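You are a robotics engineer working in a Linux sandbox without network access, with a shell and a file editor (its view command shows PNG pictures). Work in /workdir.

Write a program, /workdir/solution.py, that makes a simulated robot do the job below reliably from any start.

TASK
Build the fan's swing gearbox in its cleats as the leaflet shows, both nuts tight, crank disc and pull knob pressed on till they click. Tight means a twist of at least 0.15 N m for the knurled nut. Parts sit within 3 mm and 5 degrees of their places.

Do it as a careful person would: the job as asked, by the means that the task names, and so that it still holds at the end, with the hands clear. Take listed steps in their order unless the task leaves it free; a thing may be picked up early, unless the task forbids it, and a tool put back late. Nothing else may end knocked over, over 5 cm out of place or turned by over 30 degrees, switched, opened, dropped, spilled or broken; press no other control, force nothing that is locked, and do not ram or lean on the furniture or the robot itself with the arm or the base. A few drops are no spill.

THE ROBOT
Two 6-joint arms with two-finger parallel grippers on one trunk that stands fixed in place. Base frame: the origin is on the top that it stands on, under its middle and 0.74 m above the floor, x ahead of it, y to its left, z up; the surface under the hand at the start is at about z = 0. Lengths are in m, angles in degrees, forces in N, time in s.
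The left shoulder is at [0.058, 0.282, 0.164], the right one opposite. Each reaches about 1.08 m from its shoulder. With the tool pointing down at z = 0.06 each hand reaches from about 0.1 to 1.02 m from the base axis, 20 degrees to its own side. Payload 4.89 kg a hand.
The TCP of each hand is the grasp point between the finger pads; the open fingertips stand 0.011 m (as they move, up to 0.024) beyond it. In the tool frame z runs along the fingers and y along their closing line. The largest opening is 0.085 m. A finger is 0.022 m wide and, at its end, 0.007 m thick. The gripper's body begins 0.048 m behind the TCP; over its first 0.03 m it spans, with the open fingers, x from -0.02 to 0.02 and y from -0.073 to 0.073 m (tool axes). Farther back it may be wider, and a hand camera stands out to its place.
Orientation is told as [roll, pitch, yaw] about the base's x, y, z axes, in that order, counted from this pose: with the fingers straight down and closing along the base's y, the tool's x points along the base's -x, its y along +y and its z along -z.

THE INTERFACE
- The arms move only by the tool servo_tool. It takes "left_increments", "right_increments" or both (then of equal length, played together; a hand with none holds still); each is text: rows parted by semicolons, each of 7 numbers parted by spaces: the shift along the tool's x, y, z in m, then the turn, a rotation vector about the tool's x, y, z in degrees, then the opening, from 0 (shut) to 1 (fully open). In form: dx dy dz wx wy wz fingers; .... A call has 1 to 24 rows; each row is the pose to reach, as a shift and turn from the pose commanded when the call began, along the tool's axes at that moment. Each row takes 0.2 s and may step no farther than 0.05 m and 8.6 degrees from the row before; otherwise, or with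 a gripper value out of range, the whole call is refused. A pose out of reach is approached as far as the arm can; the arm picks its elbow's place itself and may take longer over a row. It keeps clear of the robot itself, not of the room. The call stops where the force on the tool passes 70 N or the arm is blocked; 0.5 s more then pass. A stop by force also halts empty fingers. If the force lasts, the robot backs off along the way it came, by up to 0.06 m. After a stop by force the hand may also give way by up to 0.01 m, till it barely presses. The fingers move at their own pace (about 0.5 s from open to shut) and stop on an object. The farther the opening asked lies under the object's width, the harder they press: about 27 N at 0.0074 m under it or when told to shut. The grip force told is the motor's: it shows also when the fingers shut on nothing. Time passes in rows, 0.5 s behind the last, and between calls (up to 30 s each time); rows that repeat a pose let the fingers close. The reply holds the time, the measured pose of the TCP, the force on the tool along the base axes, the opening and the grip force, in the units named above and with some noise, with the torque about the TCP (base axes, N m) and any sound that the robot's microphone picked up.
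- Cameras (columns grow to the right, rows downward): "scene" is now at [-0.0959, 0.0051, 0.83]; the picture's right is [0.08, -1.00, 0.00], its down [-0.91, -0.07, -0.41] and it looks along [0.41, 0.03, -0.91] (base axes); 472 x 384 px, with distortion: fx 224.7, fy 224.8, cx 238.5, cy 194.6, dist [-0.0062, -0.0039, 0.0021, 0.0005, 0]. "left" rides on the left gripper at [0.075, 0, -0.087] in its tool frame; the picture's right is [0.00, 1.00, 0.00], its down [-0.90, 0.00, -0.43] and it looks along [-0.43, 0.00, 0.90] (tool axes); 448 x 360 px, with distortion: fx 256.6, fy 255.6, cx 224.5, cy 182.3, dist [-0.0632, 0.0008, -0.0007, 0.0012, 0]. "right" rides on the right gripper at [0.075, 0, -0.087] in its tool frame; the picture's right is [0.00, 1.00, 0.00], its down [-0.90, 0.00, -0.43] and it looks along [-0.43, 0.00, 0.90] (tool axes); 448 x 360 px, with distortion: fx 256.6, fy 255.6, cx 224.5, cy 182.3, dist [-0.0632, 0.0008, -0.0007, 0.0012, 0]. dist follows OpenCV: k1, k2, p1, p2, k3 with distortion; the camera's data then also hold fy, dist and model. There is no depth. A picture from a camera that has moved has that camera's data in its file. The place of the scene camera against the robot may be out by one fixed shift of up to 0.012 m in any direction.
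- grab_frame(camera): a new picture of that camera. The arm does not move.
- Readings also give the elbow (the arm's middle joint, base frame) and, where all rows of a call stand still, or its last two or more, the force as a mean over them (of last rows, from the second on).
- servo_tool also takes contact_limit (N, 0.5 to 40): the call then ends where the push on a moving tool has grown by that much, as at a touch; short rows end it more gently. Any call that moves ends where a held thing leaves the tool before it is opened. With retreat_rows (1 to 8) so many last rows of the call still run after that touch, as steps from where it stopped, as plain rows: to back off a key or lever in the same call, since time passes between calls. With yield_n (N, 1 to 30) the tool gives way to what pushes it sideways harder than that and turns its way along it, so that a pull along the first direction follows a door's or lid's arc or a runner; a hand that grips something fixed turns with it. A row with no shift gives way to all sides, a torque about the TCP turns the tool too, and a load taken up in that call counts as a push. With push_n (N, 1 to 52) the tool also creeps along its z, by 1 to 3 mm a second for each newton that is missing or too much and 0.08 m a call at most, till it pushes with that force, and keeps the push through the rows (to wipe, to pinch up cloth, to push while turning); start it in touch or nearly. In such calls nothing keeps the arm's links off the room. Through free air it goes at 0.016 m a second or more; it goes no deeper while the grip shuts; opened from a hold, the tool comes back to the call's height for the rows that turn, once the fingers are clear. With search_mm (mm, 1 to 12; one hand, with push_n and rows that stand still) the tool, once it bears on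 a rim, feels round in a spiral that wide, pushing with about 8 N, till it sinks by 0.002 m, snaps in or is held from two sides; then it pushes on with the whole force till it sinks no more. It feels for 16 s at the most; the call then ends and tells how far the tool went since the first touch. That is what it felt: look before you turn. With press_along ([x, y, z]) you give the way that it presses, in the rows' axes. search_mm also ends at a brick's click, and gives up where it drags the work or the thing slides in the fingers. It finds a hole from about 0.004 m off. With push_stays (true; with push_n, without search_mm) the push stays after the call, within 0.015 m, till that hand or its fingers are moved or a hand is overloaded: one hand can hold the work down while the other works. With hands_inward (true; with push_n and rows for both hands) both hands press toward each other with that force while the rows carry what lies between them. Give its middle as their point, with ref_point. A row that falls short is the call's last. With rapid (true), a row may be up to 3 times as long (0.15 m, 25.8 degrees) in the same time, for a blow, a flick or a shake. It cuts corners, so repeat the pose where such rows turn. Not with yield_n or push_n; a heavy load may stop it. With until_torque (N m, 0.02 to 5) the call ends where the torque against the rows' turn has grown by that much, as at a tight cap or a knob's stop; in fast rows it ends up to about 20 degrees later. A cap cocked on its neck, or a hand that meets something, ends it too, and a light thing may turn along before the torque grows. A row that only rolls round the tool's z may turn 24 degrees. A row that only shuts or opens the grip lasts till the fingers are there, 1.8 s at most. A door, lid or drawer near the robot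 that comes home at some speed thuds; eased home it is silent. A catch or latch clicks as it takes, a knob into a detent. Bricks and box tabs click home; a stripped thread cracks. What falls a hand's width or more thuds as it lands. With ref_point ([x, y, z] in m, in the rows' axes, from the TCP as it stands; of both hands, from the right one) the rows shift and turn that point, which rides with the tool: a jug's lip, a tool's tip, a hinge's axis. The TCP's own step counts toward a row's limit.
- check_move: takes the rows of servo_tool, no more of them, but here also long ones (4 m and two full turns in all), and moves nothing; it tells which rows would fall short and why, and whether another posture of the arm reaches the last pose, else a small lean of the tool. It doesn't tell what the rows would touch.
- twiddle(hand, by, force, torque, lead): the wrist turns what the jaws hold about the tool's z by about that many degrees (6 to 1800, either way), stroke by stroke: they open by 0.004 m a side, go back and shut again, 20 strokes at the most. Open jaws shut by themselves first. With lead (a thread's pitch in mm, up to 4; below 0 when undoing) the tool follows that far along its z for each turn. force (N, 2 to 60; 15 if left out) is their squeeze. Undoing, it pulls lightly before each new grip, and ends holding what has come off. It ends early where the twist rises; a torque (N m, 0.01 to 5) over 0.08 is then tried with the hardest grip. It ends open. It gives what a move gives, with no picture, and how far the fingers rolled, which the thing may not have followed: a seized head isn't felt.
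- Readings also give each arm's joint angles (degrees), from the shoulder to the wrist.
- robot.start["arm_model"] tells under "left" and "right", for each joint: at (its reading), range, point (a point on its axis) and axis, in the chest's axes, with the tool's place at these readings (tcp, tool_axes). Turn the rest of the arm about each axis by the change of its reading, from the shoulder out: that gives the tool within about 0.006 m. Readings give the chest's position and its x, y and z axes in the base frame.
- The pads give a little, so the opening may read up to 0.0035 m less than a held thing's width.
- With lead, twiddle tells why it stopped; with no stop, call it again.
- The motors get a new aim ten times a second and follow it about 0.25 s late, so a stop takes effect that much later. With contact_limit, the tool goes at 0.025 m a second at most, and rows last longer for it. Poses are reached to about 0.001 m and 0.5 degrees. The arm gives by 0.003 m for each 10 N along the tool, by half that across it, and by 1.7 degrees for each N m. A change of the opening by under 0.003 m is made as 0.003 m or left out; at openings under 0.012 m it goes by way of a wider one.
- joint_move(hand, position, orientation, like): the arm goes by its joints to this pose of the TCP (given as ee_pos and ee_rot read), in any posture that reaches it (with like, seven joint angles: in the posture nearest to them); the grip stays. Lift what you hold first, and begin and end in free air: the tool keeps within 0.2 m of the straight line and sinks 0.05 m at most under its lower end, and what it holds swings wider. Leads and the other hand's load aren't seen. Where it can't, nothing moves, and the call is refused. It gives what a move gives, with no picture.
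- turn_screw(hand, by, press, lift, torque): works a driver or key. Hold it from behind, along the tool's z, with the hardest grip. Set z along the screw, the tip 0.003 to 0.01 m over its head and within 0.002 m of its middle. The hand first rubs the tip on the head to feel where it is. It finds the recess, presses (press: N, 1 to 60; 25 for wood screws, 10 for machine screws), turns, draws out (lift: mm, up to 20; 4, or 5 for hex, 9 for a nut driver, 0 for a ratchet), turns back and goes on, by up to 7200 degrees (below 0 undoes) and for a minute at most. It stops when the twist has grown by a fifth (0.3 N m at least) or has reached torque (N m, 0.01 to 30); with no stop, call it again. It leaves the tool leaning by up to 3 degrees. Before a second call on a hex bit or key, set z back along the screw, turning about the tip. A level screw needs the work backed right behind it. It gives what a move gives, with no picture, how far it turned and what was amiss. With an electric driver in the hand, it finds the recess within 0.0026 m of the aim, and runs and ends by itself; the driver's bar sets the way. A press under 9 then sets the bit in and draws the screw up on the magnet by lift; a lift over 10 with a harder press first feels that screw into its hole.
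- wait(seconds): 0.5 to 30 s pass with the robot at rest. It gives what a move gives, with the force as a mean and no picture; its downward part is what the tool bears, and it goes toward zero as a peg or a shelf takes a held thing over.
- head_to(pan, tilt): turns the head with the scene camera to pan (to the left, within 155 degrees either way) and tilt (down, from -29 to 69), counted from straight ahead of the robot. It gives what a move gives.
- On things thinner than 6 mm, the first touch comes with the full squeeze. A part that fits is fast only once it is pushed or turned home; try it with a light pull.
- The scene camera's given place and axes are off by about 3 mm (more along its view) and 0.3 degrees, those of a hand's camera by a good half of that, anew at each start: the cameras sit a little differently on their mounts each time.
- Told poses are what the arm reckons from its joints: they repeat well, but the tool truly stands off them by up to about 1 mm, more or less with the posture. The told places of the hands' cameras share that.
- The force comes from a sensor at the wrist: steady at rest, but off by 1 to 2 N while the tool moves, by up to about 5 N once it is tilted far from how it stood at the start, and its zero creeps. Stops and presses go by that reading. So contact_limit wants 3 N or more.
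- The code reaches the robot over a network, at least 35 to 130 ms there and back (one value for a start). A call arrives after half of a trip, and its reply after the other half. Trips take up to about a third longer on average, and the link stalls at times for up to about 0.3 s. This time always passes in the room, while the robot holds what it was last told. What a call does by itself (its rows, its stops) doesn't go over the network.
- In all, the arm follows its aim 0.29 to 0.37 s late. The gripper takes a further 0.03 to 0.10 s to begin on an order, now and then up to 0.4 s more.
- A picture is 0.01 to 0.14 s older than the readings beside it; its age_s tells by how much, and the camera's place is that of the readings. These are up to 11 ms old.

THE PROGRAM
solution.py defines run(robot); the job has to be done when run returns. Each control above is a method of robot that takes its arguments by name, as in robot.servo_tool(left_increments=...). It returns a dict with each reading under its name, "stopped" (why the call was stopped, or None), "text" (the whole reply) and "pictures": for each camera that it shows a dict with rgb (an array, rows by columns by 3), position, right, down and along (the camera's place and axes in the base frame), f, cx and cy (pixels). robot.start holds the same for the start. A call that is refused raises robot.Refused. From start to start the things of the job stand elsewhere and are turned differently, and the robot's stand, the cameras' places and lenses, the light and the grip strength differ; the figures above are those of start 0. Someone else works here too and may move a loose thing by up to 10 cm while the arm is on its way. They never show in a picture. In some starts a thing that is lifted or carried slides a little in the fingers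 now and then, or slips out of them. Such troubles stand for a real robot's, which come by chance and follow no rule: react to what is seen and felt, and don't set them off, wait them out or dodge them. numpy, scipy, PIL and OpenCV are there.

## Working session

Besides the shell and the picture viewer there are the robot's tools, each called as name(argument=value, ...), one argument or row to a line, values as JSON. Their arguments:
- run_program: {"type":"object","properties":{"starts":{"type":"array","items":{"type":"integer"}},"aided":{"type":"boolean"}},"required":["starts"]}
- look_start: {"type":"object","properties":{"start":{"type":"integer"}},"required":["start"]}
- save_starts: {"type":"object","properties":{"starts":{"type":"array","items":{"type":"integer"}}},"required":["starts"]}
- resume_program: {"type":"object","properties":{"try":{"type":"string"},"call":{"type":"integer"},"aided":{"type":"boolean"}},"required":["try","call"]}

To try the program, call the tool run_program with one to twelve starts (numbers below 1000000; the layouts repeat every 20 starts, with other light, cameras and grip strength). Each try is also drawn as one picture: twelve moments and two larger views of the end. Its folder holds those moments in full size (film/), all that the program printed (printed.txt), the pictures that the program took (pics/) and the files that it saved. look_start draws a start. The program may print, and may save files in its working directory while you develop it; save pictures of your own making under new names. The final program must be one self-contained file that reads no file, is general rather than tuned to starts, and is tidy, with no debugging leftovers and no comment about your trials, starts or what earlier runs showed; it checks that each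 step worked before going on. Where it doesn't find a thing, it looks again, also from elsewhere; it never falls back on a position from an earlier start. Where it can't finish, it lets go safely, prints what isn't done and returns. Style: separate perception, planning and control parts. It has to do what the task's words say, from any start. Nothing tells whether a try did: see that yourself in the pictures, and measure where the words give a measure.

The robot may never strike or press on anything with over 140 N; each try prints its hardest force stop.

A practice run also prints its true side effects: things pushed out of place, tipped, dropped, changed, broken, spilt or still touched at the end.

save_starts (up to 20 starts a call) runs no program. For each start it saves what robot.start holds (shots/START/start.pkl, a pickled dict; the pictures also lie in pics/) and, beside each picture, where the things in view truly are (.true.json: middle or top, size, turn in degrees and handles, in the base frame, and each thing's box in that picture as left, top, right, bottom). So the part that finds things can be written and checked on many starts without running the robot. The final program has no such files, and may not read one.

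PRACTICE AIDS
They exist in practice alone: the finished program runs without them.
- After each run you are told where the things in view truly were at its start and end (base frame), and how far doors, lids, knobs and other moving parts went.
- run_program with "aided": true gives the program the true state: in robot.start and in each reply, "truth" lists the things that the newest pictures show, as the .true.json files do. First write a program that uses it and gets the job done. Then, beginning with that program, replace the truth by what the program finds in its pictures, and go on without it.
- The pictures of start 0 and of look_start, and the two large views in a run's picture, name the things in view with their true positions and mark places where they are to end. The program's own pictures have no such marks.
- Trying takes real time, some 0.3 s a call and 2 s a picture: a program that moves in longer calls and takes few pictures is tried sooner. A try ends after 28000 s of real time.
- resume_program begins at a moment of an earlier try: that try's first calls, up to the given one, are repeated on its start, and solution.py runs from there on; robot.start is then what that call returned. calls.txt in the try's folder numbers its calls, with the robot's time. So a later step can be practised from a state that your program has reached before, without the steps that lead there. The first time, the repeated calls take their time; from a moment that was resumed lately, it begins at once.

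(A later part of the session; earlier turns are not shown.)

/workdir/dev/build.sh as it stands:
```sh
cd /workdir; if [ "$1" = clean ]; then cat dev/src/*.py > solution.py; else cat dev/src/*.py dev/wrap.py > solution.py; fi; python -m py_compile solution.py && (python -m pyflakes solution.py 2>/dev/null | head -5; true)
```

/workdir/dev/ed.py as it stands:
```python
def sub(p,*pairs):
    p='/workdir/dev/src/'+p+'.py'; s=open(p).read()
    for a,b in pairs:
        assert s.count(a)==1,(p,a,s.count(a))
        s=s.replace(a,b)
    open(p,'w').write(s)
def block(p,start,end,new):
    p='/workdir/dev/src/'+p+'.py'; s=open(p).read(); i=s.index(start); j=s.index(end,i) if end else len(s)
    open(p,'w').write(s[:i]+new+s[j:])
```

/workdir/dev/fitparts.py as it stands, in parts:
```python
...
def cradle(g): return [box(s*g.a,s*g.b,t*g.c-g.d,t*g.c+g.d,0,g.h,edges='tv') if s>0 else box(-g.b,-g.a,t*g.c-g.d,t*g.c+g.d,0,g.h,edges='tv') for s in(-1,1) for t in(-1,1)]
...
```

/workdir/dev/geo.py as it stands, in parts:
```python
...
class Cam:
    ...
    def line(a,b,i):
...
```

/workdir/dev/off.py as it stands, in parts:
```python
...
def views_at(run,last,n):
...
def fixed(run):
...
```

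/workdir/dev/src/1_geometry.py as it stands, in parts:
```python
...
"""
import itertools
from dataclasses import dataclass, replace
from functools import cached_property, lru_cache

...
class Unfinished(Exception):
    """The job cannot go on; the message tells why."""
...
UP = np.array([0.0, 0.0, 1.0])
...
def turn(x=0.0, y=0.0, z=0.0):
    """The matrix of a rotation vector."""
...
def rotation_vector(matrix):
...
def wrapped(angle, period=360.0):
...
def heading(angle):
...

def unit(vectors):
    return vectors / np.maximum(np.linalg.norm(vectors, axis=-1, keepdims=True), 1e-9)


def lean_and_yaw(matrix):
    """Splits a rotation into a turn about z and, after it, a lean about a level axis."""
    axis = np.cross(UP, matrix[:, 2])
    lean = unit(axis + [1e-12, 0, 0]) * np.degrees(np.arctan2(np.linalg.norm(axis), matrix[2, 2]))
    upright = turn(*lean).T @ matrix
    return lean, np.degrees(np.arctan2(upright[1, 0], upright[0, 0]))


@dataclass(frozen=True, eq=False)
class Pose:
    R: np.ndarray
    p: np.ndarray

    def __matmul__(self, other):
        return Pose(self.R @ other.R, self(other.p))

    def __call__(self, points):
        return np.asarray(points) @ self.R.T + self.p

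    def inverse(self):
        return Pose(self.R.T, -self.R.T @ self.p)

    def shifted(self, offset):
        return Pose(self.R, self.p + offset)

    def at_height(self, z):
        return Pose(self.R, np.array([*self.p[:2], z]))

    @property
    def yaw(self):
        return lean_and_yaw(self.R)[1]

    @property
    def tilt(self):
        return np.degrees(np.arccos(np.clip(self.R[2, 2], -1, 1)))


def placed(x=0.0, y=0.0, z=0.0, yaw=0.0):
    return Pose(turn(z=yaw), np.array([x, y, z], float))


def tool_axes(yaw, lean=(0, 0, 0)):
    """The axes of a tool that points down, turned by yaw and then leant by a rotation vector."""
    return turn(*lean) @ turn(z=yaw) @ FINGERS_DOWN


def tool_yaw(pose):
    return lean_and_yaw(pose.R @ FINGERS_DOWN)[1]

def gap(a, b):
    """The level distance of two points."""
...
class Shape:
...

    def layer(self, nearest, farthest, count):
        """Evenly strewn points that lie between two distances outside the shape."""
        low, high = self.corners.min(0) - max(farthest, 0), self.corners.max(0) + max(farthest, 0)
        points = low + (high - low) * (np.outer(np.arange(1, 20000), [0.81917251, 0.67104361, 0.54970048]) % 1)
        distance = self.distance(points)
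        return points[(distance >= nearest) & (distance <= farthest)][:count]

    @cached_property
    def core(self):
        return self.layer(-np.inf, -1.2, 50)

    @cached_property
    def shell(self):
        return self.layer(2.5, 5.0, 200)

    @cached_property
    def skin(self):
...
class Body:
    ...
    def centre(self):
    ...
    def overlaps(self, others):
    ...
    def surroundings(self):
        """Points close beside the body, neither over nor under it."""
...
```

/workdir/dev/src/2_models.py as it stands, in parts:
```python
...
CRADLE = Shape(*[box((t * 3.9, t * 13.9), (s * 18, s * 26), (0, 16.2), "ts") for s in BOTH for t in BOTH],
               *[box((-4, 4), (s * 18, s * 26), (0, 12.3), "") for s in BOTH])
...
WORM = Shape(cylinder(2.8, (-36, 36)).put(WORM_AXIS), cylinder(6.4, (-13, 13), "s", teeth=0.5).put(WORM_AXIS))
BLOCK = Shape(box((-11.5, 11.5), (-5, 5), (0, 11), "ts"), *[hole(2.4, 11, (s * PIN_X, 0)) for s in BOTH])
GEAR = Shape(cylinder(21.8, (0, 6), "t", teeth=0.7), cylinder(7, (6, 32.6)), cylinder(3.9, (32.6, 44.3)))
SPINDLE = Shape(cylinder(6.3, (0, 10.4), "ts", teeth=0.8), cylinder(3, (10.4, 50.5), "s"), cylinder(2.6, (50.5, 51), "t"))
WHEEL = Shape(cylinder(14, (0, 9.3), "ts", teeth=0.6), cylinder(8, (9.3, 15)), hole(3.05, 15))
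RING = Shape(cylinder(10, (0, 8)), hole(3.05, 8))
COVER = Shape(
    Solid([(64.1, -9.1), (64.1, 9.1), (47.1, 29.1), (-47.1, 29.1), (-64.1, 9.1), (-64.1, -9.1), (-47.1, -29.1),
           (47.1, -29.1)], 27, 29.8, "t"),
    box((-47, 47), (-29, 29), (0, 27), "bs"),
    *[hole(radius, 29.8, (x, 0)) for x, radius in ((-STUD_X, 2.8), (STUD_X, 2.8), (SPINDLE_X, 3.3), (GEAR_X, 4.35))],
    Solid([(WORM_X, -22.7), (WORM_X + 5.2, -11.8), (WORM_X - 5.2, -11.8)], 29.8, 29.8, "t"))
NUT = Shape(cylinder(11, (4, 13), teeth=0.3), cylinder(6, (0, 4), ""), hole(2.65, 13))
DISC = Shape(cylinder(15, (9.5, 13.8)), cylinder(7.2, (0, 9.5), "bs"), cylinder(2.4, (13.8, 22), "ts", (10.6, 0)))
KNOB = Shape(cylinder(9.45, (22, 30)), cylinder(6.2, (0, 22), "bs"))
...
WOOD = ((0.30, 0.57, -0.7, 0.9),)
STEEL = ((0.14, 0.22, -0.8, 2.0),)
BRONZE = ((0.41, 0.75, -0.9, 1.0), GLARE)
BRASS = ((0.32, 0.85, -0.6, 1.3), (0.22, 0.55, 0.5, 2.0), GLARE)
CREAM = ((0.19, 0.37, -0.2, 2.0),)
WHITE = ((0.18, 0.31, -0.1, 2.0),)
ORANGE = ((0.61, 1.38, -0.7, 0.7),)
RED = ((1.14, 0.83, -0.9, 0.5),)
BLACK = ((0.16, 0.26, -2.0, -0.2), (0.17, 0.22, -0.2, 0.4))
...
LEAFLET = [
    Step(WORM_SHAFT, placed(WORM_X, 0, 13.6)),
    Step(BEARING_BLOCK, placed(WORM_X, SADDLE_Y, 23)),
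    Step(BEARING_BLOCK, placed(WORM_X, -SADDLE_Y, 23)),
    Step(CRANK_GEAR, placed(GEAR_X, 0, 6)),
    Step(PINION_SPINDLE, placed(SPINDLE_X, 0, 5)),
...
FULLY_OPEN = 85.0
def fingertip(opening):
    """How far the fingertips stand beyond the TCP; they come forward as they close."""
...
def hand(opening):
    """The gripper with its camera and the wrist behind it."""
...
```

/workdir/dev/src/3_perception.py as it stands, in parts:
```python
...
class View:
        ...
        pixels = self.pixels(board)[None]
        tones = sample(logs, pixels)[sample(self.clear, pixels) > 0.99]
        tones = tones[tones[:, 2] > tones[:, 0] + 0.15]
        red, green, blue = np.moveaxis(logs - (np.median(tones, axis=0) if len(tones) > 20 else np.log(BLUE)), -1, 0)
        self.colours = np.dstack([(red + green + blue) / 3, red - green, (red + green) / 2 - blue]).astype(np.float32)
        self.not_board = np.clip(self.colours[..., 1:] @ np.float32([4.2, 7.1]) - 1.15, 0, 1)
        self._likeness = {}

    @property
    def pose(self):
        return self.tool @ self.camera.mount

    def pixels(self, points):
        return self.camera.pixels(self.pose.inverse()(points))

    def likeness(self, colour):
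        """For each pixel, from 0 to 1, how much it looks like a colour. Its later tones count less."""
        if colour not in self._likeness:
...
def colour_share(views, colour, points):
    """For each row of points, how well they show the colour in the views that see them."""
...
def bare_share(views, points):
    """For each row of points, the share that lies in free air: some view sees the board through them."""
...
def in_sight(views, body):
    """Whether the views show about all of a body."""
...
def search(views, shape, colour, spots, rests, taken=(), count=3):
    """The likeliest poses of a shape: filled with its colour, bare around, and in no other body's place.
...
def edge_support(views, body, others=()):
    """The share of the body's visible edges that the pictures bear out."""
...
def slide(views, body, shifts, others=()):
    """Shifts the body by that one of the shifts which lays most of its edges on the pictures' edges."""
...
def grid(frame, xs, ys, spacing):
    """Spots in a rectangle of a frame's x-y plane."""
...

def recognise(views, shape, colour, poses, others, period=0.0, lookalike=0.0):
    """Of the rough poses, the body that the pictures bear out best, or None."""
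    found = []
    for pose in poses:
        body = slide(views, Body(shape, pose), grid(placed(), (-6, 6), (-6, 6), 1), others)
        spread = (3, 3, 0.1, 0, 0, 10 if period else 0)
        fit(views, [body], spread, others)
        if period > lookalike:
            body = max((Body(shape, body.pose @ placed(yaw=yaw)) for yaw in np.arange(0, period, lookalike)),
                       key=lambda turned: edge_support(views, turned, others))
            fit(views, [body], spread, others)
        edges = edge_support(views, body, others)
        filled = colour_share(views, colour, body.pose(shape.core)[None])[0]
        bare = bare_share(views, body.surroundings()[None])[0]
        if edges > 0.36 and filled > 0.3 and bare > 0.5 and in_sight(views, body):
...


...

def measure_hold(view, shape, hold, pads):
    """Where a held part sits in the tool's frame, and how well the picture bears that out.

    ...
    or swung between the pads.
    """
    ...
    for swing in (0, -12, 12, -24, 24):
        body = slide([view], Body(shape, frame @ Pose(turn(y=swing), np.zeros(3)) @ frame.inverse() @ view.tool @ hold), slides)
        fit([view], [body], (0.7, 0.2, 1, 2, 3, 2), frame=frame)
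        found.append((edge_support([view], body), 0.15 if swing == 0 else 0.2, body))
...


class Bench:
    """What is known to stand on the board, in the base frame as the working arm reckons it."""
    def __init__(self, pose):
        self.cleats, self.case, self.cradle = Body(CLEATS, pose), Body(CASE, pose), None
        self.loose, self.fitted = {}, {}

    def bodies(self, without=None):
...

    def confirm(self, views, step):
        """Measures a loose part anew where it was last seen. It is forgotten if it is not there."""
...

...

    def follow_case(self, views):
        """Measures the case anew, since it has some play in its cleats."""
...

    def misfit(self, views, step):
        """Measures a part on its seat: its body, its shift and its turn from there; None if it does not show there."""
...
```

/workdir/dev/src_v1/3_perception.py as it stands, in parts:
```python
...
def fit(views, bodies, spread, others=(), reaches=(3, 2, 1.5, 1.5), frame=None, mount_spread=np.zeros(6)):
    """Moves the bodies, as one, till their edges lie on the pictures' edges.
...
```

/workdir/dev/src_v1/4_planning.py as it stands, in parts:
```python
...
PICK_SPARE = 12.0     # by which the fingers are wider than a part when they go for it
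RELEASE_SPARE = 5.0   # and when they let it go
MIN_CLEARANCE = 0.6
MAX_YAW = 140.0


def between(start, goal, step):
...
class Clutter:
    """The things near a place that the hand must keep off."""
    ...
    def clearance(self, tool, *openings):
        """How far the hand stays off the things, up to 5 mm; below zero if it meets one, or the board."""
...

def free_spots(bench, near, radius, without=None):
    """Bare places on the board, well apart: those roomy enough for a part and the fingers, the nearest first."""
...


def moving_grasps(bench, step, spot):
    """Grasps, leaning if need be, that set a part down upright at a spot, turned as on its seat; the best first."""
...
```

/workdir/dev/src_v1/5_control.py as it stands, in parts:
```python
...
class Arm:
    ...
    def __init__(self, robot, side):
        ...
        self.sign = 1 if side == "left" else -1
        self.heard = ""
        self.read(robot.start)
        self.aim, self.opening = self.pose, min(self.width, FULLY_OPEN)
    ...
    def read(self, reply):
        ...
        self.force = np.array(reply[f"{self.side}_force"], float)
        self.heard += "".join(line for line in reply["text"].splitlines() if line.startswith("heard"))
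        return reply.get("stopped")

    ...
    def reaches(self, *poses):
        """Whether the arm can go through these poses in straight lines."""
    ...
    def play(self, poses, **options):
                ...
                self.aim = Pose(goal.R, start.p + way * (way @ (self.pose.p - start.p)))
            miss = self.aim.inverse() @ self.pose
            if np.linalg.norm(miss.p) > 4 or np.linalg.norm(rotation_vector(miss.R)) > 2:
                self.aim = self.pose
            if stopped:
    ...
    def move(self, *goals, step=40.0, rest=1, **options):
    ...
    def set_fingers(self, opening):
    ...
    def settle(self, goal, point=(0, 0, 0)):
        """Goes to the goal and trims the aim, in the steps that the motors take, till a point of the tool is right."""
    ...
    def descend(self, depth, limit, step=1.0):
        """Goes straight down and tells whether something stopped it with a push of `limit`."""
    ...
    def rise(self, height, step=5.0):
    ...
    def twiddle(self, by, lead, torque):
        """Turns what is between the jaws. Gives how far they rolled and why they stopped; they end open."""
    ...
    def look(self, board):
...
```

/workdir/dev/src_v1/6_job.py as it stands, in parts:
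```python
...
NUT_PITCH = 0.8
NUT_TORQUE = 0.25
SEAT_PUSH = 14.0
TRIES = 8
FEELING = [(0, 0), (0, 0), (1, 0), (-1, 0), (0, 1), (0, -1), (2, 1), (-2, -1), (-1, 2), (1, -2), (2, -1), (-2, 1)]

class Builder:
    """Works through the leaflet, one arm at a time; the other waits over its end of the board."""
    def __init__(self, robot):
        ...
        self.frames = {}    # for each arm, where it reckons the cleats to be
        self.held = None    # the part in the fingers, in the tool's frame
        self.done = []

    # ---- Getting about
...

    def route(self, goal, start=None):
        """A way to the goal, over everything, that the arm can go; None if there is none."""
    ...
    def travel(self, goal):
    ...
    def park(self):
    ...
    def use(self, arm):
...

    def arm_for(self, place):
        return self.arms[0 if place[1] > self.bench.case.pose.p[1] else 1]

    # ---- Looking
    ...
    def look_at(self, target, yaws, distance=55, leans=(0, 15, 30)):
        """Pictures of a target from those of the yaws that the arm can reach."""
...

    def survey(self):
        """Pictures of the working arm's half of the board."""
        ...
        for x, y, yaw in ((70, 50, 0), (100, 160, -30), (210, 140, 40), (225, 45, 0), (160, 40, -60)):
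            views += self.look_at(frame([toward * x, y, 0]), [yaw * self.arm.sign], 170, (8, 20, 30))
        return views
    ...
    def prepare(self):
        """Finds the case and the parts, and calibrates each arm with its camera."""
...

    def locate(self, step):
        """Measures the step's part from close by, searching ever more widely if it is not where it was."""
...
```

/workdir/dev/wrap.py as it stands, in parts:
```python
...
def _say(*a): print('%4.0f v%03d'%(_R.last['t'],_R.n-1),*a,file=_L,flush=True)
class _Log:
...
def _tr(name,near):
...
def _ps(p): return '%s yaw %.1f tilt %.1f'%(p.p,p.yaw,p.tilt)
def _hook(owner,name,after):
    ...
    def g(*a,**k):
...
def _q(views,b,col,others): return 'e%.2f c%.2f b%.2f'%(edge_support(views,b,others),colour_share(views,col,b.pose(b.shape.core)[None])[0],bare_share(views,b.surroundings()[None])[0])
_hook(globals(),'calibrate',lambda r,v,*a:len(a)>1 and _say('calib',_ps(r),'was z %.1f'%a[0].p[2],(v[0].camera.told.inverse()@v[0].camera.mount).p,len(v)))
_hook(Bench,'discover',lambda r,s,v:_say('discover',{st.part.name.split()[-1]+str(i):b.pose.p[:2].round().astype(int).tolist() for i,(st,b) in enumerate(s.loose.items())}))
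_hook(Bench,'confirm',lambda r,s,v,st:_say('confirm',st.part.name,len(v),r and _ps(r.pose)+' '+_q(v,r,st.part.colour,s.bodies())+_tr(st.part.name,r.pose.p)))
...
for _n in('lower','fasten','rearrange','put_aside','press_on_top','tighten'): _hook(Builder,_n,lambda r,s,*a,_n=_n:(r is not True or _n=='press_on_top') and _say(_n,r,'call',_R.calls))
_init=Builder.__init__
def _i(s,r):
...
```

```bash
cd /workdir; python - <<'E'
exec(open('/workdir/dev/ed.py').read())
sub('1_geometry',
('''def tool_axes(yaw''','''def turned_about(point, matrix):
    """The motion that turns things about a point."""
    return Pose(matrix, point - matrix @ point)


def tool_axes(yaw'''),
('''def unit(vectors):''','''def bearing(vector):
    return np.degrees(np.arctan2(vector[1], vector[0]))


def unit(vectors):'''),
('''    upright = turn(*lean).T @ matrix
    return lean, np.degrees(np.arctan2(upright[1, 0], upright[0, 0]))''','''    return lean, bearing(turn(*lean).T @ matrix[:, 0])'''),
('''    @property
    def yaw(self):''','''    def off(self, other):
        """By what shift and what angle it differs from another pose."""
        return np.linalg.norm(self.p - other.p), np.linalg.norm(rotation_vector(self.R @ other.R.T))

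    @property
    def yaw(self):'''),
('''    @cached_property
    def core(self):''','''    def resting(self, matrix):
        """The pose in which it lies on the plane z = 0, so turned, with its middle over the origin."""
        return Pose(matrix, -np.array([*(matrix @ self.centre)[:2], (self.corners @ matrix[2]).min()]))

    @cached_property
    def core(self):'''))
block('2_models','@dataclass(frozen=True, eq=False)\nclass Part','@dataclass(frozen=True, eq=False)\nclass Step','''@dataclass(frozen=True)
class Grip:
    width: float            # between the pads
    tip: float              # of the fingertips over the part's foot
    across: float = None    # the direction in which the fingers must close, if it matters

    @property
    def pads(self):
        """The point of the part that lies between the pads."""
        return np.array([0, 0, self.tip + 4])


@dataclass(frozen=True, eq=False)
class Part:
    """A kind of part: how it looks, how it is held and how it goes on."""
    name: str
    shape: Shape
    colour: tuple
    grips: tuple            # it is fitted by the first; the others serve to move it about
    lead: float = 0.0       # over its seat where it first meets what guides it
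    push: float = 11.0      # that it takes without sliding in the fingers
    proud: float = 0.0      # over its seat where it rests before it is fastened
    fastening: str = ""     # "thread" or "snap"
    period: float = 0.0     # the turn that leaves it the same; none for a round part
    lookalike: float = 0.0  # the turn that leaves its outline much the same
    topples: tuple = ()     # the turns about x and y by which it can come to lie otherwise than upright

    @property
    def grip(self):
        return self.grips[0]


WORM_SHAFT = Part("worm shaft", WORM, STEEL, (Grip(72, 1.5, 90), Grip(12.8, 1.5, 0)), 6, period=180, lookalike=180)
BEARING_BLOCK = Part("bearing block", BLOCK, BRONZE, (Grip(22.7, 3, 0), Grip(10, 3, 90)), 6.5, period=180,
                     lookalike=180, topples=((90, 0), (0, 90)))
CRANK_GEAR = Part("large crank gear", GEAR, CREAM, (Grip(14, 18),), 16, topples=((0, 116.5),))
PINION_SPINDLE = Part("pinion spindle", SPINDLE, STEEL, (Grip(6, 34), Grip(6, 20)), 8, push=8, topples=((0, 95.5),))
WORM_WHEEL = Part("worm wheel", WHEEL, ORANGE, (Grip(16, 10.5), Grip(29, 2)), 41, topples=((0, 90),))
CLUTCH_RING = Part("clutch ring", RING, RED, (Grip(19.8, 1.8),), 26, topples=((0, 90),))
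GEARBOX_COVER = Part("cover", COVER, CREAM, (Grip(58, 14, 90),), 27, period=360, lookalike=180, topples=((90, 0),))
KNURLED_NUT = Part("knurled nut", NUT, BRASS, (Grip(22.7, 4),), 9, proud=5, fastening="thread",
                   topples=((0, 38.5), (0, 90), (0, 180)))
CRANK_DISC = Part("crank disc", DISC, BLACK, (Grip(29.4, 7),), 9, proud=1.3, fastening="snap", period=360,
                  lookalike=15, topples=((0, -50.5),))
PULL_KNOB = Part("pull knob", KNOB, WHITE, (Grip(18.9, 20),), 10, proud=1.3, fastening="snap",
                 topples=((0, 81.5), (0, 180)))
WORM_CRADLE = Part("cradle", CRADLE, WOOD, (), period=180, lookalike=180)


''')
block('3_perception','def recognise(','def measure_hold','''def refine(views, part, rough, others):
    """The body of a resting part that the pictures bear out best near a rough pose."""
    def support(body):
        return edge_support(views, body, others)

    turns = part.period or rough.tilt > 20
    spread = (3, 3, 0.1, 0, 0, 10 if turns else 0)
    bodies = [Body(part.shape, turned_about(rough(part.shape.centre), turn(z=yaw)) @ rough)
              for yaw in ((0, -14, 14) if turns else (0,))]
    for body in bodies:
        fit(views, [slide(views, body, grid(placed(), (-6, 6), (-6, 6), 1), others)], spread, others)
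    best = max(bodies, key=support)
    if part.period > part.lookalike:
        best = max((Body(part.shape, best.pose @ placed(yaw=yaw)) for yaw in np.arange(0, 360, part.lookalike)), key=support)
        fit(views, [best], spread if rough.tilt < 20 else (*spread[:3], 3, 3, 10), others)
    return best


def recognise(views, part, poses, others):
    """Of the rough poses, the part's body that the pictures bear out best, or None."""
    found = []
    for body in [refine(views, part, pose, others) for pose in poses]:
        edges = edge_support(views, body, others)
        filled = colour_share(views, part.colour, body.core[None])[0]
        bare = bare_share(views, body.surroundings()[None])[0]
        if edges > 0.38 and filled > 0.3 and bare > 0.4 and in_sight(views, body) and not body.overlaps(others):
            found.append((edges + 0.3 * (filled + bare), body))
    return max(found, key=lambda entry: entry[0], default=(0, None))[1]


def find(views, part, spots, others, toppled=False):
    """The part's body, standing at one of the spots or, if it may have toppled, lying there; or None."""
    shape, step = part.shape, 15 if part.shape.radius < 25 else 7.5
    ways = [[shape.resting(turn(z=yaw)) for yaw in np.arange(0, max(part.lookalike, 1), step)]]
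    if toppled:
        ways += [[shape.resting(turn(z=yaw) @ turn(x, y)) for yaw in np.arange(0, 360 if y < 180 else 1, step)]
                 for x, y in part.topples]
    return recognise(views, part, [pose for rests in ways
                                   for pose in search(views, shape, part.colour, spots, rests, others)], others)


def has_gone(views, part, body):
    """Whether the pictures show the bare board where the part was."""
    return bare_share(views, body.core[None])[0] > 0.5 and colour_share(views, part.colour, body.core[None])[0] < 0.25


''')
sub('3_perception',
('''        body = slide([view], Body(shape, frame @ Pose(turn(y=swing), np.zeros(3)) @ frame.inverse() @ view.tool @ hold), slides)
''','''        body = slide([view], Body(shape, view.tool @ turned_about(pads, turn(y=swing)) @ hold), slides)
'''),
('        self.loose, self.fitted = {}, {}\n','        self.loose, self.fitted, self.dropped = {}, {}, set()\n'))
block('3_perception','    def confirm(self','    def follow_case','''    def is_near_seat(self, step):
        return step in self.loose and gap(self.loose[step].pose.p, self.seat(step).p) < 10

    def confirm(self, views, step):
        """Measures a loose part anew where it was last seen. It is forgotten if it is not there."""
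        known = self.loose.pop(step)
        if step in self.dropped:
            spots = grid(placed(*known.centre[:2], self.level), (-15, 15), (-15, 15), 2)
            body = find(views, step.part, spots, self.bodies(), toppled=True)
        else:
            body = recognise(views, step.part, [known.pose], self.bodies())
        if body:
            self.loose[step] = body
        return body

    def discover(self, views):
        """Forgets the parts that have left their places, and searches the pictures for all that is missing."""
        self.loose = {step: body for step, body in self.loose.items() if not has_gone(views, step.part, body)}
        spots = self.spots(3)
        self.cradle = self.cradle or find(views, WORM_CRADLE, spots, self.bodies())
        missing = [step for step in LEAFLET if step not in self.loose and step not in self.fitted]
        for step in sorted(missing, key=lambda step: -step.part.shape.radius):
            body = None
            if step.part is WORM_SHAFT and self.cradle:
                body = recognise(views, WORM_SHAFT, [self.cradle.pose.shifted(8.8 * UP)], self.bodies())
            body = body or find(views, step.part, spots, self.bodies(), toppled=step in self.dropped)
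            if body:
                self.loose[step] = body

''')
block('3_perception','    def misfit(self',None,'''    def on_seat(self, views, step):
        """The body of the step's part on or over its seat, or None if it does not show there."""
        part, seat, others = step.part, self.seat(step), self.bodies()
        body = slide(views, Body(part.shape, seat), np.outer(np.arange(0, part.lead + 2, 0.5), UP), others)
        fit(views, [body], (0.7, 0.7, 2, 1, 1, 5 if part.period else 0), others)
        body.pose = body.pose.at_height(max(body.pose.p[2], seat.p[2]))
        shows = edge_support(views, body, others) > 0.35 and colour_share(views, part.colour, body.core[None])[0] > 0.1
        return body if shows else None


''')

block('4_planning','@dataclass(frozen=True, eq=False)\nclass Grasp','def free_spots','''@dataclass(frozen=True, eq=False)
class Grasp:
    """A way to take a part and put it somewhere: the tool's pose at the pick and the part's pose at the end."""
    grip: Grip
    pick: Pose
    hold: Pose
    spare: float
    cost: float
    goal: Pose = None

    @property
    def put(self):
        return self.goal @ self.hold.inverse()


def holding_poses(body, grip, leans=(0,), shifts=(0,)):
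    """Tool poses that hold a part, each with its cost. The fingers close on a level line and lean about it."""
    yaws = np.arange(-135, 136, 15.0)
    if grip.across is not None or body.pose.tilt > MAX_TILT:
        closing = np.cross(UP, body.pose.R[:, 2]) if grip.across is None else body.pose.R @ heading(grip.across)
        yaws = wrapped(bearing(closing) + np.array([-90, 90] if abs(closing[2]) < 0.2 else []))
    for yaw, lean, shift in itertools.product(yaws[np.abs(yaws) <= MAX_YAW], leans, shifts):
        axes, pads = tool_axes(yaw, heading(yaw + 90) * lean), body.pose(grip.pads)
        tips = pads + 4 * axes[:, 2] + shift * heading(yaw)
        tips[2] = max(tips[2], body.bottom + 1.2 + 11 * abs(axes[2, 0]))
        aside, _, depth = (tips - pads) @ axes
        if abs(aside) < 7.5 and depth > 0:
            cost = abs(yaw) / 90 + abs(aside) / 3 + abs(lean) / 10 + max(0, 3 - depth)
            yield Pose(axes, tips - axes[:, 2] * fingertip(grip.width)), cost


def picks(bench, body, grip, leans=(0,), shifts=(0,)):
    """The grasps, still without a goal, that have room for the fingers where the part is."""
    others, itself = (Clutter(bodies, body.pose.p, bench.level) for bodies in (bench.bodies(without=body), [body]))
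    for pose, cost in holding_poses(body, grip, leans, shifts):
        if itself.clearance(pose, grip.width + 2) < 0.3:
            continue
        for spare, penalty in ((min(PICK_SPARE, FULLY_OPEN - grip.width - 2), 0), (RELEASE_SPARE, 2)):
            room = others.clearance(pose, grip.width, grip.width + spare)
            if room >= MIN_CLEARANCE:
                yield Grasp(grip, pose, pose.inverse() @ body.pose, spare, cost + penalty + (5 - room) / 2)
                break


def fitting_grasps(bench, step):
    """The upright grasps that have room both where the part is and on its seat, the best first."""
    part, body, seat = step.part, bench.loose[step], bench.seat(step)
    if body.pose.tilt > MAX_TILT:
        return []
    at_seat, width = Clutter(bench.bodies(without=body), seat.p, bench.level), part.grip.width
    yaws = np.arange(0, 360, part.period) if part.period else np.arange(0, 360, 15) + body.pose.yaw - seat.yaw
    grasps, rooms = [], {}
    for pick, yaw in itertools.product(picks(bench, body, part.grip, shifts=(0, -3.5, 3.5)), yaws):
        grasp = replace(pick, goal=seat @ placed(yaw=yaw))
        key = put_yaw, _ = round(tool_yaw(grasp.put)), round(grasp.hold.p[0])
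        if abs(put_yaw) <= MAX_YAW and key not in rooms:
            rooms[key] = at_seat.clearance(grasp.put, width, width + RELEASE_SPARE)
        if rooms.get(key, -1) >= MIN_CLEARANCE:
            swing = abs(put_yaw - tool_yaw(grasp.pick))
            grasps.append(replace(grasp, cost=grasp.cost + (5 - rooms[key]) + abs(put_yaw) / 180 + swing / 120))
    return sorted(grasps, key=lambda grasp: grasp.cost)


''')
block('4_planning','def moving_grasps',None,'''def moving_grasps(bench, step, spots):
    """Grasps, leaning if need be, that set a part down at one of the spots; the best first.

    The part ends upright and turned as on its seat, as far as the wrist allows. One that lies upside down is first laid
    on its side.
    """
    part, body = step.part, bench.loose[step]
    tilt = body.pose.tilt
    leans = (0, -15, 15, -25, 25) if tilt < MAX_TILT else np.arange(-60, 61, 7.5)
    left_over = 0 if tilt < 150 else min((y for _, y in part.topples), key=lambda y: abs(y - 90))
    clutters = [Clutter(bench.bodies(without=body), spot, bench.level) for spot in spots]
    grasps = []
    for rank, grip in enumerate(part.grips):
        for pick in picks(bench, body, grip, leans, (0, -4, 4, -7, 7) if tilt < MAX_TILT else (0,)):
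            righting = lean_and_yaw(body.pose.R)[0] if tilt < 150 else pick.pick.R[:, 1] * (tilt - left_over)
            axes = turn(*-righting) @ body.pose.R
            wanted = wrapped(bench.seat(step).yaw - lean_and_yaw(axes)[1], part.period) if part.period else 0
            yaw = tool_yaw(Pose(axes @ pick.hold.R.T, spots[0]))
            swings = [np.clip(yaw + wanted, -MAX_YAW, MAX_YAW) - yaw] if tilt < MAX_TILT else np.arange(-135, 136, 45) - yaw
            for swing, (place, spot) in itertools.product(swings, enumerate(spots)):
                grasp = replace(pick, goal=placed(*spot) @ part.shape.resting(turn(z=swing) @ axes))
                if clutters[place].clearance(grasp.put, grip.width, grip.width + PICK_SPARE) >= MIN_CLEARANCE:
                    awkward = (180 - grasp.put.tilt) / 10 + abs(swing - wanted) / 90
                    grasps.append(replace(grasp, cost=grasp.cost + rank + place + awkward))
    return sorted(grasps, key=lambda grasp: grasp.cost)


''')
sub('4_planning',('MAX_YAW = 140.0\n','MAX_YAW = 140.0\nMAX_TILT = 15.0       # beyond which a part counts as toppled\n'))
sub('5_control',
('''            miss = self.aim.inverse() @ self.pose
            if np.linalg.norm(miss.p) > 4 or np.linalg.norm(rotation_vector(miss.R)) > 2:
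''','''            shift, angle = self.pose.off(self.aim)
            if shift > 4 or angle > 2:
'''),
('''        self.heard = ""
''','''        self.clicked = False
'''),
('''        self.heard += "".join(line for line in reply["text"].splitlines() if line.startswith("heard"))
''','''        self.clicked |= bool(re.search(r"^heard:.*(snap|click)", reply["text"], re.MULTILINE))
'''))
sub('1_geometry',('import itertools\n','import itertools\nimport re\n'))

sub('6_job',('SEAT_PUSH = 14.0\nTRIES = 8\n','TRIES = 10\n'),
('''        self.held = None    # the part in the fingers, in the tool's frame
''','''        self.held = None    # the part in the fingers, in the tool's frame
        self.grip = None    # by which it is held
'''),
('    def route(self, goal, start=None):','    def route(self, goal):'),
('''    def arm_for(self, place):
        return self.arms[0 if place[1] > self.bench.case.pose.p[1] else 1]
''','''    def arms_for(self, place):
        """Both arms, first the one on whose side a place lies."""
        return self.arms if place[1] > self.bench.case.pose.p[1] else self.arms[::-1]
'''))
block('6_job','    def locate(self',None,'''    def measure(self, step, arm):
        """Measures a loose part from close by, and notes what has moved around it. None if the arm gets no view."""
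        self.use(arm)
        views = self.look_at(self.bench.loose[step].centre, (-50, 0, 50))
        if len(views) < 2:
            return None
        found = self.bench.confirm(views, step) is not None
        self.bench.discover(views)
        return found and step in self.bench.loose

    def locate(self, step):
        """Finds and measures the step's part, searching ever more widely if it is not where it was."""
        bench, surveys = self.bench, 0
        for _ in range(10):
            if step in bench.loose:
                near, far = self.arms_for(bench.loose[step].centre)
                found = self.measure(step, near)
                if found or (found is None and self.measure(step, far)):
                    return
            elif surveys < 4:
                self.use(self.arms[self.arm is self.arms[0]] if surveys % 2 else self.arm)
                if surveys == 2:
                    bench.dropped.add(step)
                bench.discover(self.survey(distance=170 if surveys < 2 else 120))
                surveys += 1
        raise Unfinished(f"the {step.part.name} was not found")

    def sits(self, step, proud=0.0, yaws=(-50, 0, 50)):
        """Looks at the case and notes where the step's part is. True if that is its seat, or at most `proud` over it."""
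        bench = self.bench
        views = self.look_at(bench.case.pose([0, 0, 25]), yaws)
        if not views:
            raise Unfinished("the case cannot be looked at")
        bench.loose.pop(step, None)
        bench.fitted.pop(step, None)
        bench.follow_case(views)
        body, seat = bench.on_seat(views, step), bench.seat(step)
        if body is None:
            bench.dropped.add(step)
            return False
        shift, angle = body.pose.off(seat.at_height(min(body.pose.p[2], seat.p[2] + proud)))
        right = shift < 2.2 and angle < 4.5
        (bench.fitted if right else bench.loose)[step] = body
        return right

    # ---- Handling

    def first_in_reach(self, grasps):
        """The first of the grasps whose pick and put the working arm reaches."""
        known = {}

        def in_reach(pose):
            key = tuple(np.round([*pose.p / 10, *pose.R[:2].ravel() * 10]))
            if key not in known:
                known[key] = self.route(pose) is not None
            return known[key]

        return next((grasp for grasp in grasps if in_reach(grasp.pick) and in_reach(grasp.put)), None)

    def holds(self):
        return abs(self.arm.width - self.grip.width) < 2.8

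    def let_go(self, opening):
        self.arm.set_fingers(opening)
        self.held = None
        self.arm.rise(12, step=3)
        self.arm.rise(max(0, self.floor + fingertip(0) - self.arm.pose.p[2]), step=20)

    def still_there(self, step):
        """A last look from over the part, since it may have been moved while the arm was on its way."""
        views, known = [self.look()], self.bench.loose[step]
        others = self.bench.bodies(without=known)
        body = Body(known.shape, known.pose)
        fit(views, [body], (1, 1, 0.1, 0, 0, 1), others)
        return edge_support(views, body, others) > 0.3 and gap(body.pose.p, known.pose.p) < 2.5 \\
            and not has_gone(views, step.part, known)

    def take(self, step, grasp, wary=True):
        """Takes the part and lifts it. False if it was not there to be taken, or did not stay in the fingers."""
        arm, body, self.grip = self.arm, self.bench.loose[step], grasp.grip
        opening = grasp.grip.width + grasp.spare
        arm.set_fingers(opening)
        above = grasp.pick.at_height(max(self.floor + fingertip(0), grasp.pick.p[2] + 10))
        if not self.travel(above) or (wary and not self.still_there(step)):
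            return False
        if arm.descend(above.p[2] - grasp.pick.p[2] - 1, 6, step=3) or not arm.settle(grasp.pick, grasp.hold.p):
            self.let_go(opening)
            return False
        hold = arm.pose.inverse() @ body.pose
        arm.set_fingers(grasp.grip.width - 9)
        if not self.holds():
            self.let_go(max(arm.width + RELEASE_SPARE, opening))
            return False
        if grasp.grip.across is not None:  # Flat faces square up between the pads.
            hold = Pose(grasp.hold.R, hold.p)
        self.held = Body(body.shape, hold.shifted([0, -hold(grasp.grip.pads)[1], 0]))
        del self.bench.loose[step]
        return not arm.rise(12, step=3) and not arm.move(arm.aim.shifted(15 * UP)) and self.holds()

    def gauge(self, gripped):
        """Measures the part in the fingers. False if it no longer sits about as it was gripped."""
        if not self.holds():
            return False
        hold, support = measure_hold(self.look(), self.held.shape, gripped, gripped(self.grip.pads))
        if support > 0.3:
            self.held.pose = hold
        shift, angle = hold.off(gripped)
        return support > 0.3 and shift < 2.5 and angle < 7

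    def lower(self, step, goal):
        """Lowers the held part onto its seat, feeling round where it does not go in at once."""
        arm, part, gripped = self.arm, step.part, self.held.pose
        rest = goal.shifted(part.proud * UP)
        over = part.lead - part.proud + 3
        if not self.gauge(gripped) or not self.travel(rest.shifted((over + 8) * UP) @ self.held.pose.inverse()):
            return False
        for x, y in FEELING:
            if not self.gauge(gripped):
                return False
            hold = self.held.pose
            arm.settle(rest.shifted([x, y, over]) @ hold.inverse(), hold.p)
            unloaded = arm.force[2]
            arm.descend(over + 1.5, part.push, step=0.7 if over < 22 else 1.5)
            left = arm.pose(hold.p)[2] - rest.p[2]
            if left < 1.3 and arm.force[2] - unloaded < part.push:
                return self.holds()
            arm.move(arm.aim.at_height(arm.pose.p[2] + over + 2 - left), step=3)
        return False

    def set_down(self, step, goal):
        """Sets the held part down on the board by touch."""
        arm, hold = self.arm, self.held.pose
        if not self.travel(goal.shifted(25 * UP) @ hold.inverse()) or not self.holds():
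            return False
        arm.descend(15, 5, step=3) or arm.descend(18, 4)
        self.bench.loose[step] = Body(step.part.shape, (arm.pose @ hold).at_height(goal.p[2]))
        self.let_go(self.grip.width + PICK_SPARE)
        return True

    def put_aside(self, step):
        """Frees the hand. A part that has left it may have dropped onto its seat, so it is sought there first."""
        arm, bench, shape = self.arm, self.bench, step.part.shape
        if self.held and self.holds():
            pose = arm.pose @ self.held.pose
            axes = turn(z=pose.yaw) if pose.tilt < 40 else pose.R
            spots = free_spots(bench, pose.p + [80, arm.sign * 40, 0], shape.radius)
            if any(self.holds() and self.set_down(step, placed(*spot) @ shape.resting(axes)) for spot in spots):
                return
            if self.holds():
                raise Unfinished(f"there is no place to set the {step.part.name} down")
        if self.held:
            self.let_go(max(arm.width, self.grip.width) + RELEASE_SPARE)
            bench.loose[step] = Body(shape, bench.seat(step))

    def move_away(self, step, side):
        """Moves a loose part to a free spot on one side of the case. False if the working arm has no way to do so."""
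        bench, body = self.bench, self.bench.loose[step]
        spots = free_spots(bench, bench.case.pose.p + [90, side * 70, 0], body.shape.radius, without=body)
        spots = [spot for spot in spots if self.arms_for(spot)[0].sign == side][:3]
        grasp = self.first_in_reach(moving_grasps(bench, step, spots)) if spots else None
        if grasp and not (self.take(step, grasp) and self.set_down(step, grasp.goal)):
            self.put_aside(step)
        return grasp is not None

    def rearrange(self, step):
        """Makes way for a part that cannot go straight to its seat: moves it to a free spot, or else a neighbour."""
        bench, arm, place = self.bench, self.arm, self.bench.loose[step].centre
        seated = Body(step.part.shape, bench.seat(step))
        side = arm.sign if any(self.route(pose) for pose, _ in holding_poses(seated, step.part.grip)) else -arm.sign
        if self.move_away(step, side):
            return
        near = sorted((gap(body.centre, place) - body.shape.radius, LEAFLET.index(other))
                      for other, body in bench.loose.items() if other is not step)
        options = [(LEAFLET[index], arm) for distance, index in near if distance < 50]
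        for other, mover in options + [(step, self.arms[arm is self.arms[0]])]:
            if other in bench.loose and self.measure(other, mover) and self.move_away(other, side):
                return
        raise Unfinished(f"the {step.part.name} cannot be taken where it lies")

    # ---- Fastening

    def tighten(self, step):
        """Runs a nut down till it stops against the torque; one that binds early is backed off and started anew."""
        arm, part, seat = self.arm, step.part, self.bench.seat(step)
        width, proud = part.grip.width, self.bench.fitted[step].pose.p[2] - seat.p[2]
        arm.set_fingers(width + PICK_SPARE)
        poses = [grasp.pick for grasp in sorted(picks(self.bench, self.bench.fitted[step], part.grip), key=lambda g: g.cost)]
        pose = next((pose for pose in poses if self.travel(pose.shifted(25 * UP))), None)
        tight = False
        if pose and not arm.descend(24, 6, step=3):
            for _ in range(8):
                arm.settle(Pose(pose.R, seat([0, 0, proud + part.grip.tip]) + fingertip(width) * UP))
                rolled, stopped = arm.twiddle(1080, NUT_PITCH, NUT_TORQUE)
                proud = max(0.0, proud - rolled / 360 * NUT_PITCH)
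                tight = "torque asked for" in (stopped or "")
                if tight and proud < 2.5:
                    break
                if tight:
                    arm.twiddle(-(part.proud - proud) / NUT_PITCH * 360 - 90, -NUT_PITCH, 2 * NUT_TORQUE)
                    arm.set_fingers(width + PICK_SPARE)
                    proud, tight = part.proud, False
        self.let_go(width + PICK_SPARE)
        return tight

    def press(self, most):
        """Presses down by short steps till a part clicks, or the push reaches `most`."""
        arm, unloaded = self.arm, self.arm.force[2]
        for _ in range(int(most / 5) + 3):
            if arm.clicked or arm.force[2] - unloaded > most:
                break
            arm.move(arm.aim.shifted(-2 * UP), step=1)
        arm.move(arm.aim.at_height(arm.pose.p[2]), step=2)

    def press_on_top(self, step):
        """Presses a part home with the shut fingertips, beside the crank pin where there is one."""
        arm = self.arm
        top = self.bench.seat(step)([-4, 0, 13.8] if step.part is CRANK_DISC else [0, 0, 30])
        arm.set_fingers(0)
        if self.travel(Pose(tool_axes(wrapped(self.bench.case.pose.yaw + 90, 180)), top + (fingertip(0) + 12) * UP)):
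            if arm.descend(14, 5):
                self.press(40)
            arm.rise(30)
        return arm.clicked

    # ---- The steps

    def bring(self, step, wary):
        """One try at bringing a measured part to its seat. A snap fit is pressed before the fingers let it go."""
        part = step.part
        grasp = self.first_in_reach(fitting_grasps(self.bench, step))
        if grasp is None:
            self.rearrange(step)
        elif self.take(step, grasp, wary) and self.lower(step, grasp.goal):
            if part.fastening == "snap":
                self.press(22)
            self.bench.loose[step] = Body(part.shape, self.bench.seat(step))
            self.let_go(part.grip.width + RELEASE_SPARE)
        else:
            self.put_aside(step)

    def seat_part(self, step):
        """Brings the part to its seat, again and again till it is seen to sit there."""
        bench, part = self.bench, step.part
        for attempt in range(TRIES):
            if not bench.is_near_seat(step):
                self.locate(step)
            self.arm.clicked = False
            self.bring(step, wary=attempt < TRIES / 2)
            if bench.is_near_seat(step) and (self.sits(step, part.proud) or self.sits(step, part.proud, (-80, -25, 25, 80))):
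                return
            if self.arm.clicked and part.fastening == "snap":
                raise Unfinished(f"the {part.name} has clicked but does not sit right")
        raise Unfinished(f"the {part.name} would not go on")

    def fasten(self, step):
        """Makes a seated part fast, if it is one that is and has not clicked yet."""
        part = step.part
        if not part.fastening or (part.fastening == "snap" and self.arm.clicked):
            return
        make_fast = self.tighten if part.fastening == "thread" else self.press_on_top
        if not any(make_fast(step) for _ in range(3)):
            raise Unfinished(f"the {part.name} could not be made fast")
        if not (self.sits(step) or self.sits(step, yaws=(-80, -25, 25, 80))):
            raise Unfinished(f"the {part.name} is fast but does not sit right")

    def build(self):
        self.prepare()
        for step in LEAFLET:
            self.seat_part(step)
            self.fasten(step)
            self.done.append(step)
            print(f"{step.part.name}: fitted")

    def withdraw(self):
        """Leaves the hands empty and clear of the work."""
        if self.held:
            self.put_aside(next(step for step in LEAFLET if step.part.shape is self.held.shape))
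        if self.arm:
            self.park()


def run(robot):
    builder = Builder(robot)
    for stage in (builder.build, builder.withdraw):
        try:
            stage()
        except (Unfinished, robot.Refused) as trouble:
            print(f"Stopped: {trouble}.")
    left = [step.part.name for step in LEAFLET if step not in builder.done]
    print("Not done: " + ", ".join(left) + "." if left else "The gearbox is built.")
''')
sub('6_job',('    def survey(self):','    def survey(self, distance=170):'),('[yaw * self.arm.sign], 170, (8, 20, 30))','[yaw * self.arm.sign], distance, (8, 20, 30))'))
E
python - <<'E'
p='/workdir/dev/wrap.py'; s=open(p).read()
i=s.index("_hook(Bench,'discover'"); j=s.index("_init=Builder")
new='''_known={}
def _disc(r,s,v):
    global _known
    now={st.part.name.split()[-1]+str(LEAFLET.index(st)):b for st,b in s.loose.items()}
    new={k:b.pose.p[:2].round().astype(int).tolist()+([round(b.pose.tilt)] if b.pose.tilt>5 else []) for k,b in now.items() if _known.get(k) is not b}; gone=[k for k in _known if k not in now]
    if new or gone or len(v)>3: _say('discover',new,'gone',gone)
_d0=Bench.discover
def _d(s,v):
    global _known; _known={st.part.name.split()[-1]+str(LEAFLET.index(st)):b for st,b in s.loose.items()}; _d0(s,v); _disc(None,s,v)
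Bench.discover=_d
_hook(Bench,'confirm',lambda r,s,v,st:_say('confirm',st.part.name,len(v),r and _ps(r.pose)+' '+_q(v,r,st.part.colour,s.bodies())+_tr(st.part.name,r.pose.p)))
_hook(Bench,'on_seat',lambda r,s,v,st:_say('misfit',st.part.name,r and '%s %.1fdeg e%.2f c%.2f'%((s.seat(st).inverse()@r.pose).p,r.pose.off(s.seat(st))[1],edge_support(v,r,s.bodies()),colour_share(v,st.part.colour,r.core[None])[0]),'case',(s.cleats.pose.inverse()@s.case.pose).p[:2],'%.1f'%wrapped(s.case.pose.yaw-s.cleats.pose.yaw,180),_tr(st.part.name,s.seat(st).p)))
_nm=lambda sh:[st.part.name for st in LEAFLET if st.part.shape is sh][0]
_hook(globals(),'measure_hold',lambda r,v,sh,h,p:_say('  hold d',r[0].p-h.p,rotation_vector(r[0].R@h.R.T),'e%.2f'%r[1],'est',_ps(v.tool@r[0]),_tr(_nm(sh),v.tool.p)))
_hook(Builder,'take',lambda r,s,st,g,w=0:_say('take',r,st.part.name,'yaw %.0f -> %.0f'%(tool_yaw(g.pick),tool_yaw(g.put)),'lean %.0f -> %.0f'%(180-g.pick.tilt,180-g.put.tilt),'hold',g.hold.p,'w %.1f'%s.arm.width,'call',_R.calls))
_hook(Arm,'descend',lambda r,s,d,l,step=1:l>=8 and _B.held and _say('  descend',r,'foot',(_B.bench.case.pose.inverse()@s.pose@_B.held.pose).p,'F',s.force))
for _n in('lower','rearrange','put_aside','press_on_top','tighten','still_there','set_down'): _hook(Builder,_n,lambda r,s,*a,_n=_n:(r is not True or _n=='press_on_top') and _say(_n,r,'call',_R.calls))
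_hook(Builder,'fasten',lambda r,s,st:_say('built',st.part.name,'call',_R.calls))
'''
open(p,'w').write(s[:i]+new+s[j:])
E
sh dev/build.sh; cat > /tmp/t5.py <<'E'
exec(open('/workdir/dev/off.py').read())
import time
for run in ('runs/019_start11','runs/019_start6'):
    bench=Bench(fixed(run)); t=time.time()
    for k in (10,19): bench.discover(views_at(run,k,5))
    print([(st.part.name.split()[-1],b.pose.p.round().tolist()) for st,b in bench.loose.items()],time.time()-t)
    for st in LEAFLET[:1]:
        t=time.time(); G=fitting_grasps(bench,st); print(st.part.name,len(G),time.time()-t)
    bench.fitted[LEAFLET[0]]=Body(WORM,bench.seat(LEAFLET[0])); del bench.loose[LEAFLET[0]]
    bench.discover(views_at(run,33 if '11' in run else 30,3))
    st=LEAFLET[1]; b=bench.confirm(views_at(run,36 if '11' in run else 33,3),st); print(b.pose.p,b.pose.yaw)
    for st in LEAFLET[1:]:
        t=time.time(); G=fitting_grasps(bench,st); t1=time.time()-t
        M=moving_grasps(bench,st,free_spots(bench,bench.case.pose.p+[90,70,0],st.part.shape.radius,bench.loose[st])[:3])
        print(st.part.name,len(G),'%.1f'%t1,len(M),'%.1f'%(time.time()-t-t1),M and (M[0].grip,M[0].hold.p,M[0].goal.p,M[0].goal.yaw))
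E
python /tmp/t5.py
```

```text
[('cover', [318.0, -185.0, 24.0]), ('gear', [324.0, 90.0, 24.0]), ('knob', [218.0, -220.0, 24.0]), ('disc', [218.0, -160.0, 24.0]), ('nut', [268.0, -285.0, 24.0]), ('nut', [208.0, -285.0, 24.0]), ('shaft', [227.0, 85.0, 33.0]), ('spindle', [325.0, 160.0, 24.0]), ('wheel', [216.0, 219.0, 24.0]), ('block', [261.0, 149.0, 24.0]), ('block', [206.0, 150.0, 24.0]), ('ring', [286.0, 219.0, 24.0])] 11.219725847244263
worm shaft 12 0.15096759796142578
[289.58  87.66  24.08] 89.71777478100518
bearing block 1 0.0 29 0.4 (Grip(width=22.7, tip=3, across=0), array([ 0.  ,  0.  , 26.85]), array([345.29,  26.31,  24.1 ]), np.float64(90.0))
bearing block 2 0.0 201 0.7 (Grip(width=22.7, tip=3, across=0), array([ 0.  ,  0.  , 26.85]), array([345.29,  26.31,  24.1 ]), np.float64(90.0))
large crank gear 1083 0.5 1416 4.1 (Grip(width=14, tip=18, across=None), array([ 0.  ,  0.  , 42.13]), array([342.68,  28.92,  24.1 ]), np.float64(0.0))
pinion spindle 1083 0.5 2850 8.2 (Grip(width=6, tip=34, across=None), array([ 0. ,  0. , 58.1]), array([337.87,  13.73,  24.1 ]), np.float64(0.0))
worm wheel 95 0.5 1332 4.4 (Grip(width=16, tip=10.5, across=None), array([ 0. ,  0. , 34.6]), array([327.48,  24.12,  24.1 ]), np.float64(0.0))
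clutch ring 874 0.5 870 2.8 (Grip(width=19.8, tip=1.8, across=None), array([ 0.  ,  0.  , 25.78]), array([342.37,  29.23,  24.1 ]), np.float64(0.0))
cover 6 0.0 150 0.2 (Grip(width=58, tip=14, across=90), array([ 0.  ,  0.  , 33.09]), array([378.04, -26.44,  24.1 ]), np.float64(-89.99999999999999))
knurled nut 1083 0.5 1266 3.9 (Grip(width=22.7, tip=4, across=None), array([ 0.  ,  0.  , 27.85]), array([344.38,  27.22,  24.1 ]), np.float64(0.0))
knurled nut 1083 0.5 1275 3.9 (Grip(width=22.7, tip=4, across=None), array([ 0.  ,  0.  , 27.85]), array([344.38,  27.22,  24.1 ]), np.float64(0.0))
crank disc 57 0.3 1223 5.2 (Grip(width=29.4, tip=7, across=None), array([ 0. ,  0. , 30.4]), array([328.63,  22.97,  24.1 ]), np.float64(-89.99999999999999))
pull knob 1083 0.6 1425 5.1 (Grip(width=18.9, tip=20, across=None), array([ 0.  ,  0.  , 44.01]), array([329.33,  22.27,  24.1 ]), np.float64(0.0))
[('cover', [317.0, -185.0, 25.0]), ('gear', [321.0, 91.0, 25.0]), ('knob', [217.0, -220.0, 25.0]), ('disc', [217.0, -160.0, 25.0]), ('nut', [267.0, -285.0, 25.0]), ('nut', [207.0, -285.0, 25.0]), ('shaft', [227.0, 86.0, 33.0]), ('spindle', [327.0, 161.0, 25.0]), ('wheel', [217.0, 220.0, 25.0]), ('block', [262.0, 150.0, 25.0]), ('block', [207.0, 150.0, 25.0]), ('ring', [287.0, 220.0, 25.0])] 11.101317405700684
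worm shaft 12 0.038491010665893555
[330.78 192.01  24.64] 61.00817402448757
bearing block 0 0.0 89 0.4 (Grip(width=10, tip=3, across=90), array([ 0.  ,  0.  , 27.15]), array([325.79,  26.41,  24.6 ]), np.float64(90.0))
bearing block 2 0.0 203 0.8 (Grip(width=22.7, tip=3, across=0), array([ 0.  ,  0.  , 26.85]), array([325.79,  26.41,  24.6 ]), np.float64(90.00000000000001))
large crank gear 1083 0.5 1416 4.6 (Grip(width=14, tip=18, across=None), array([ 0.  ,  0.  , 42.13]), array([343.18,  29.02,  24.6 ]), np.float64(0.0))
pinion spindle 1083 0.6 2850 8.8 (Grip(width=6, tip=34, across=None), array([ 0. ,  0. , 58.1]), array([338.37,  13.83,  24.6 ]), np.float64(0.0))
worm wheel 95 0.5 1329 4.6 (Grip(width=16, tip=10.5, across=None), array([ 0. ,  0. , 34.6]), array([327.98,  24.22,  24.6 ]), np.float64(0.0))
clutch ring 874 0.5 843 3.3 (Grip(width=19.8, tip=1.8, across=None), array([ 0.  ,  0.  , 25.78]), array([322.87,  29.33,  24.6 ]), np.float64(0.0))
cover 6 0.0 150 0.2 (Grip(width=58, tip=14, across=90), array([ 0.  ,  0.  , 33.09]), array([378.54, -26.34,  24.6 ]), np.float64(-90.0))
knurled nut 1083 0.6 1228 4.5 (Grip(width=22.7, tip=4, across=None), array([ 0.  ,  0.  , 27.85]), array([324.88,  27.32,  24.6 ]), np.float64(0.0))
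knurled nut 1083 0.5 1237 4.3 (Grip(width=22.7, tip=4, across=None), array([ 0.  ,  0.  , 27.85]), array([324.88,  27.32,  24.6 ]), np.float64(0.0))
crank disc 57 0.3 1231 5.0 (Grip(width=29.4, tip=7, across=None), array([ 0. ,  0. , 30.4]), array([329.13,  23.07,  24.6 ]), np.float64(-89.99999999999999))
pull knob 1083 0.6 1425 5.1 (Grip(width=18.9, tip=20, across=None), array([ 0.  ,  0.  , 44.01]), array([329.83,  22.37,  24.6 ]), np.float64(0.0))
```

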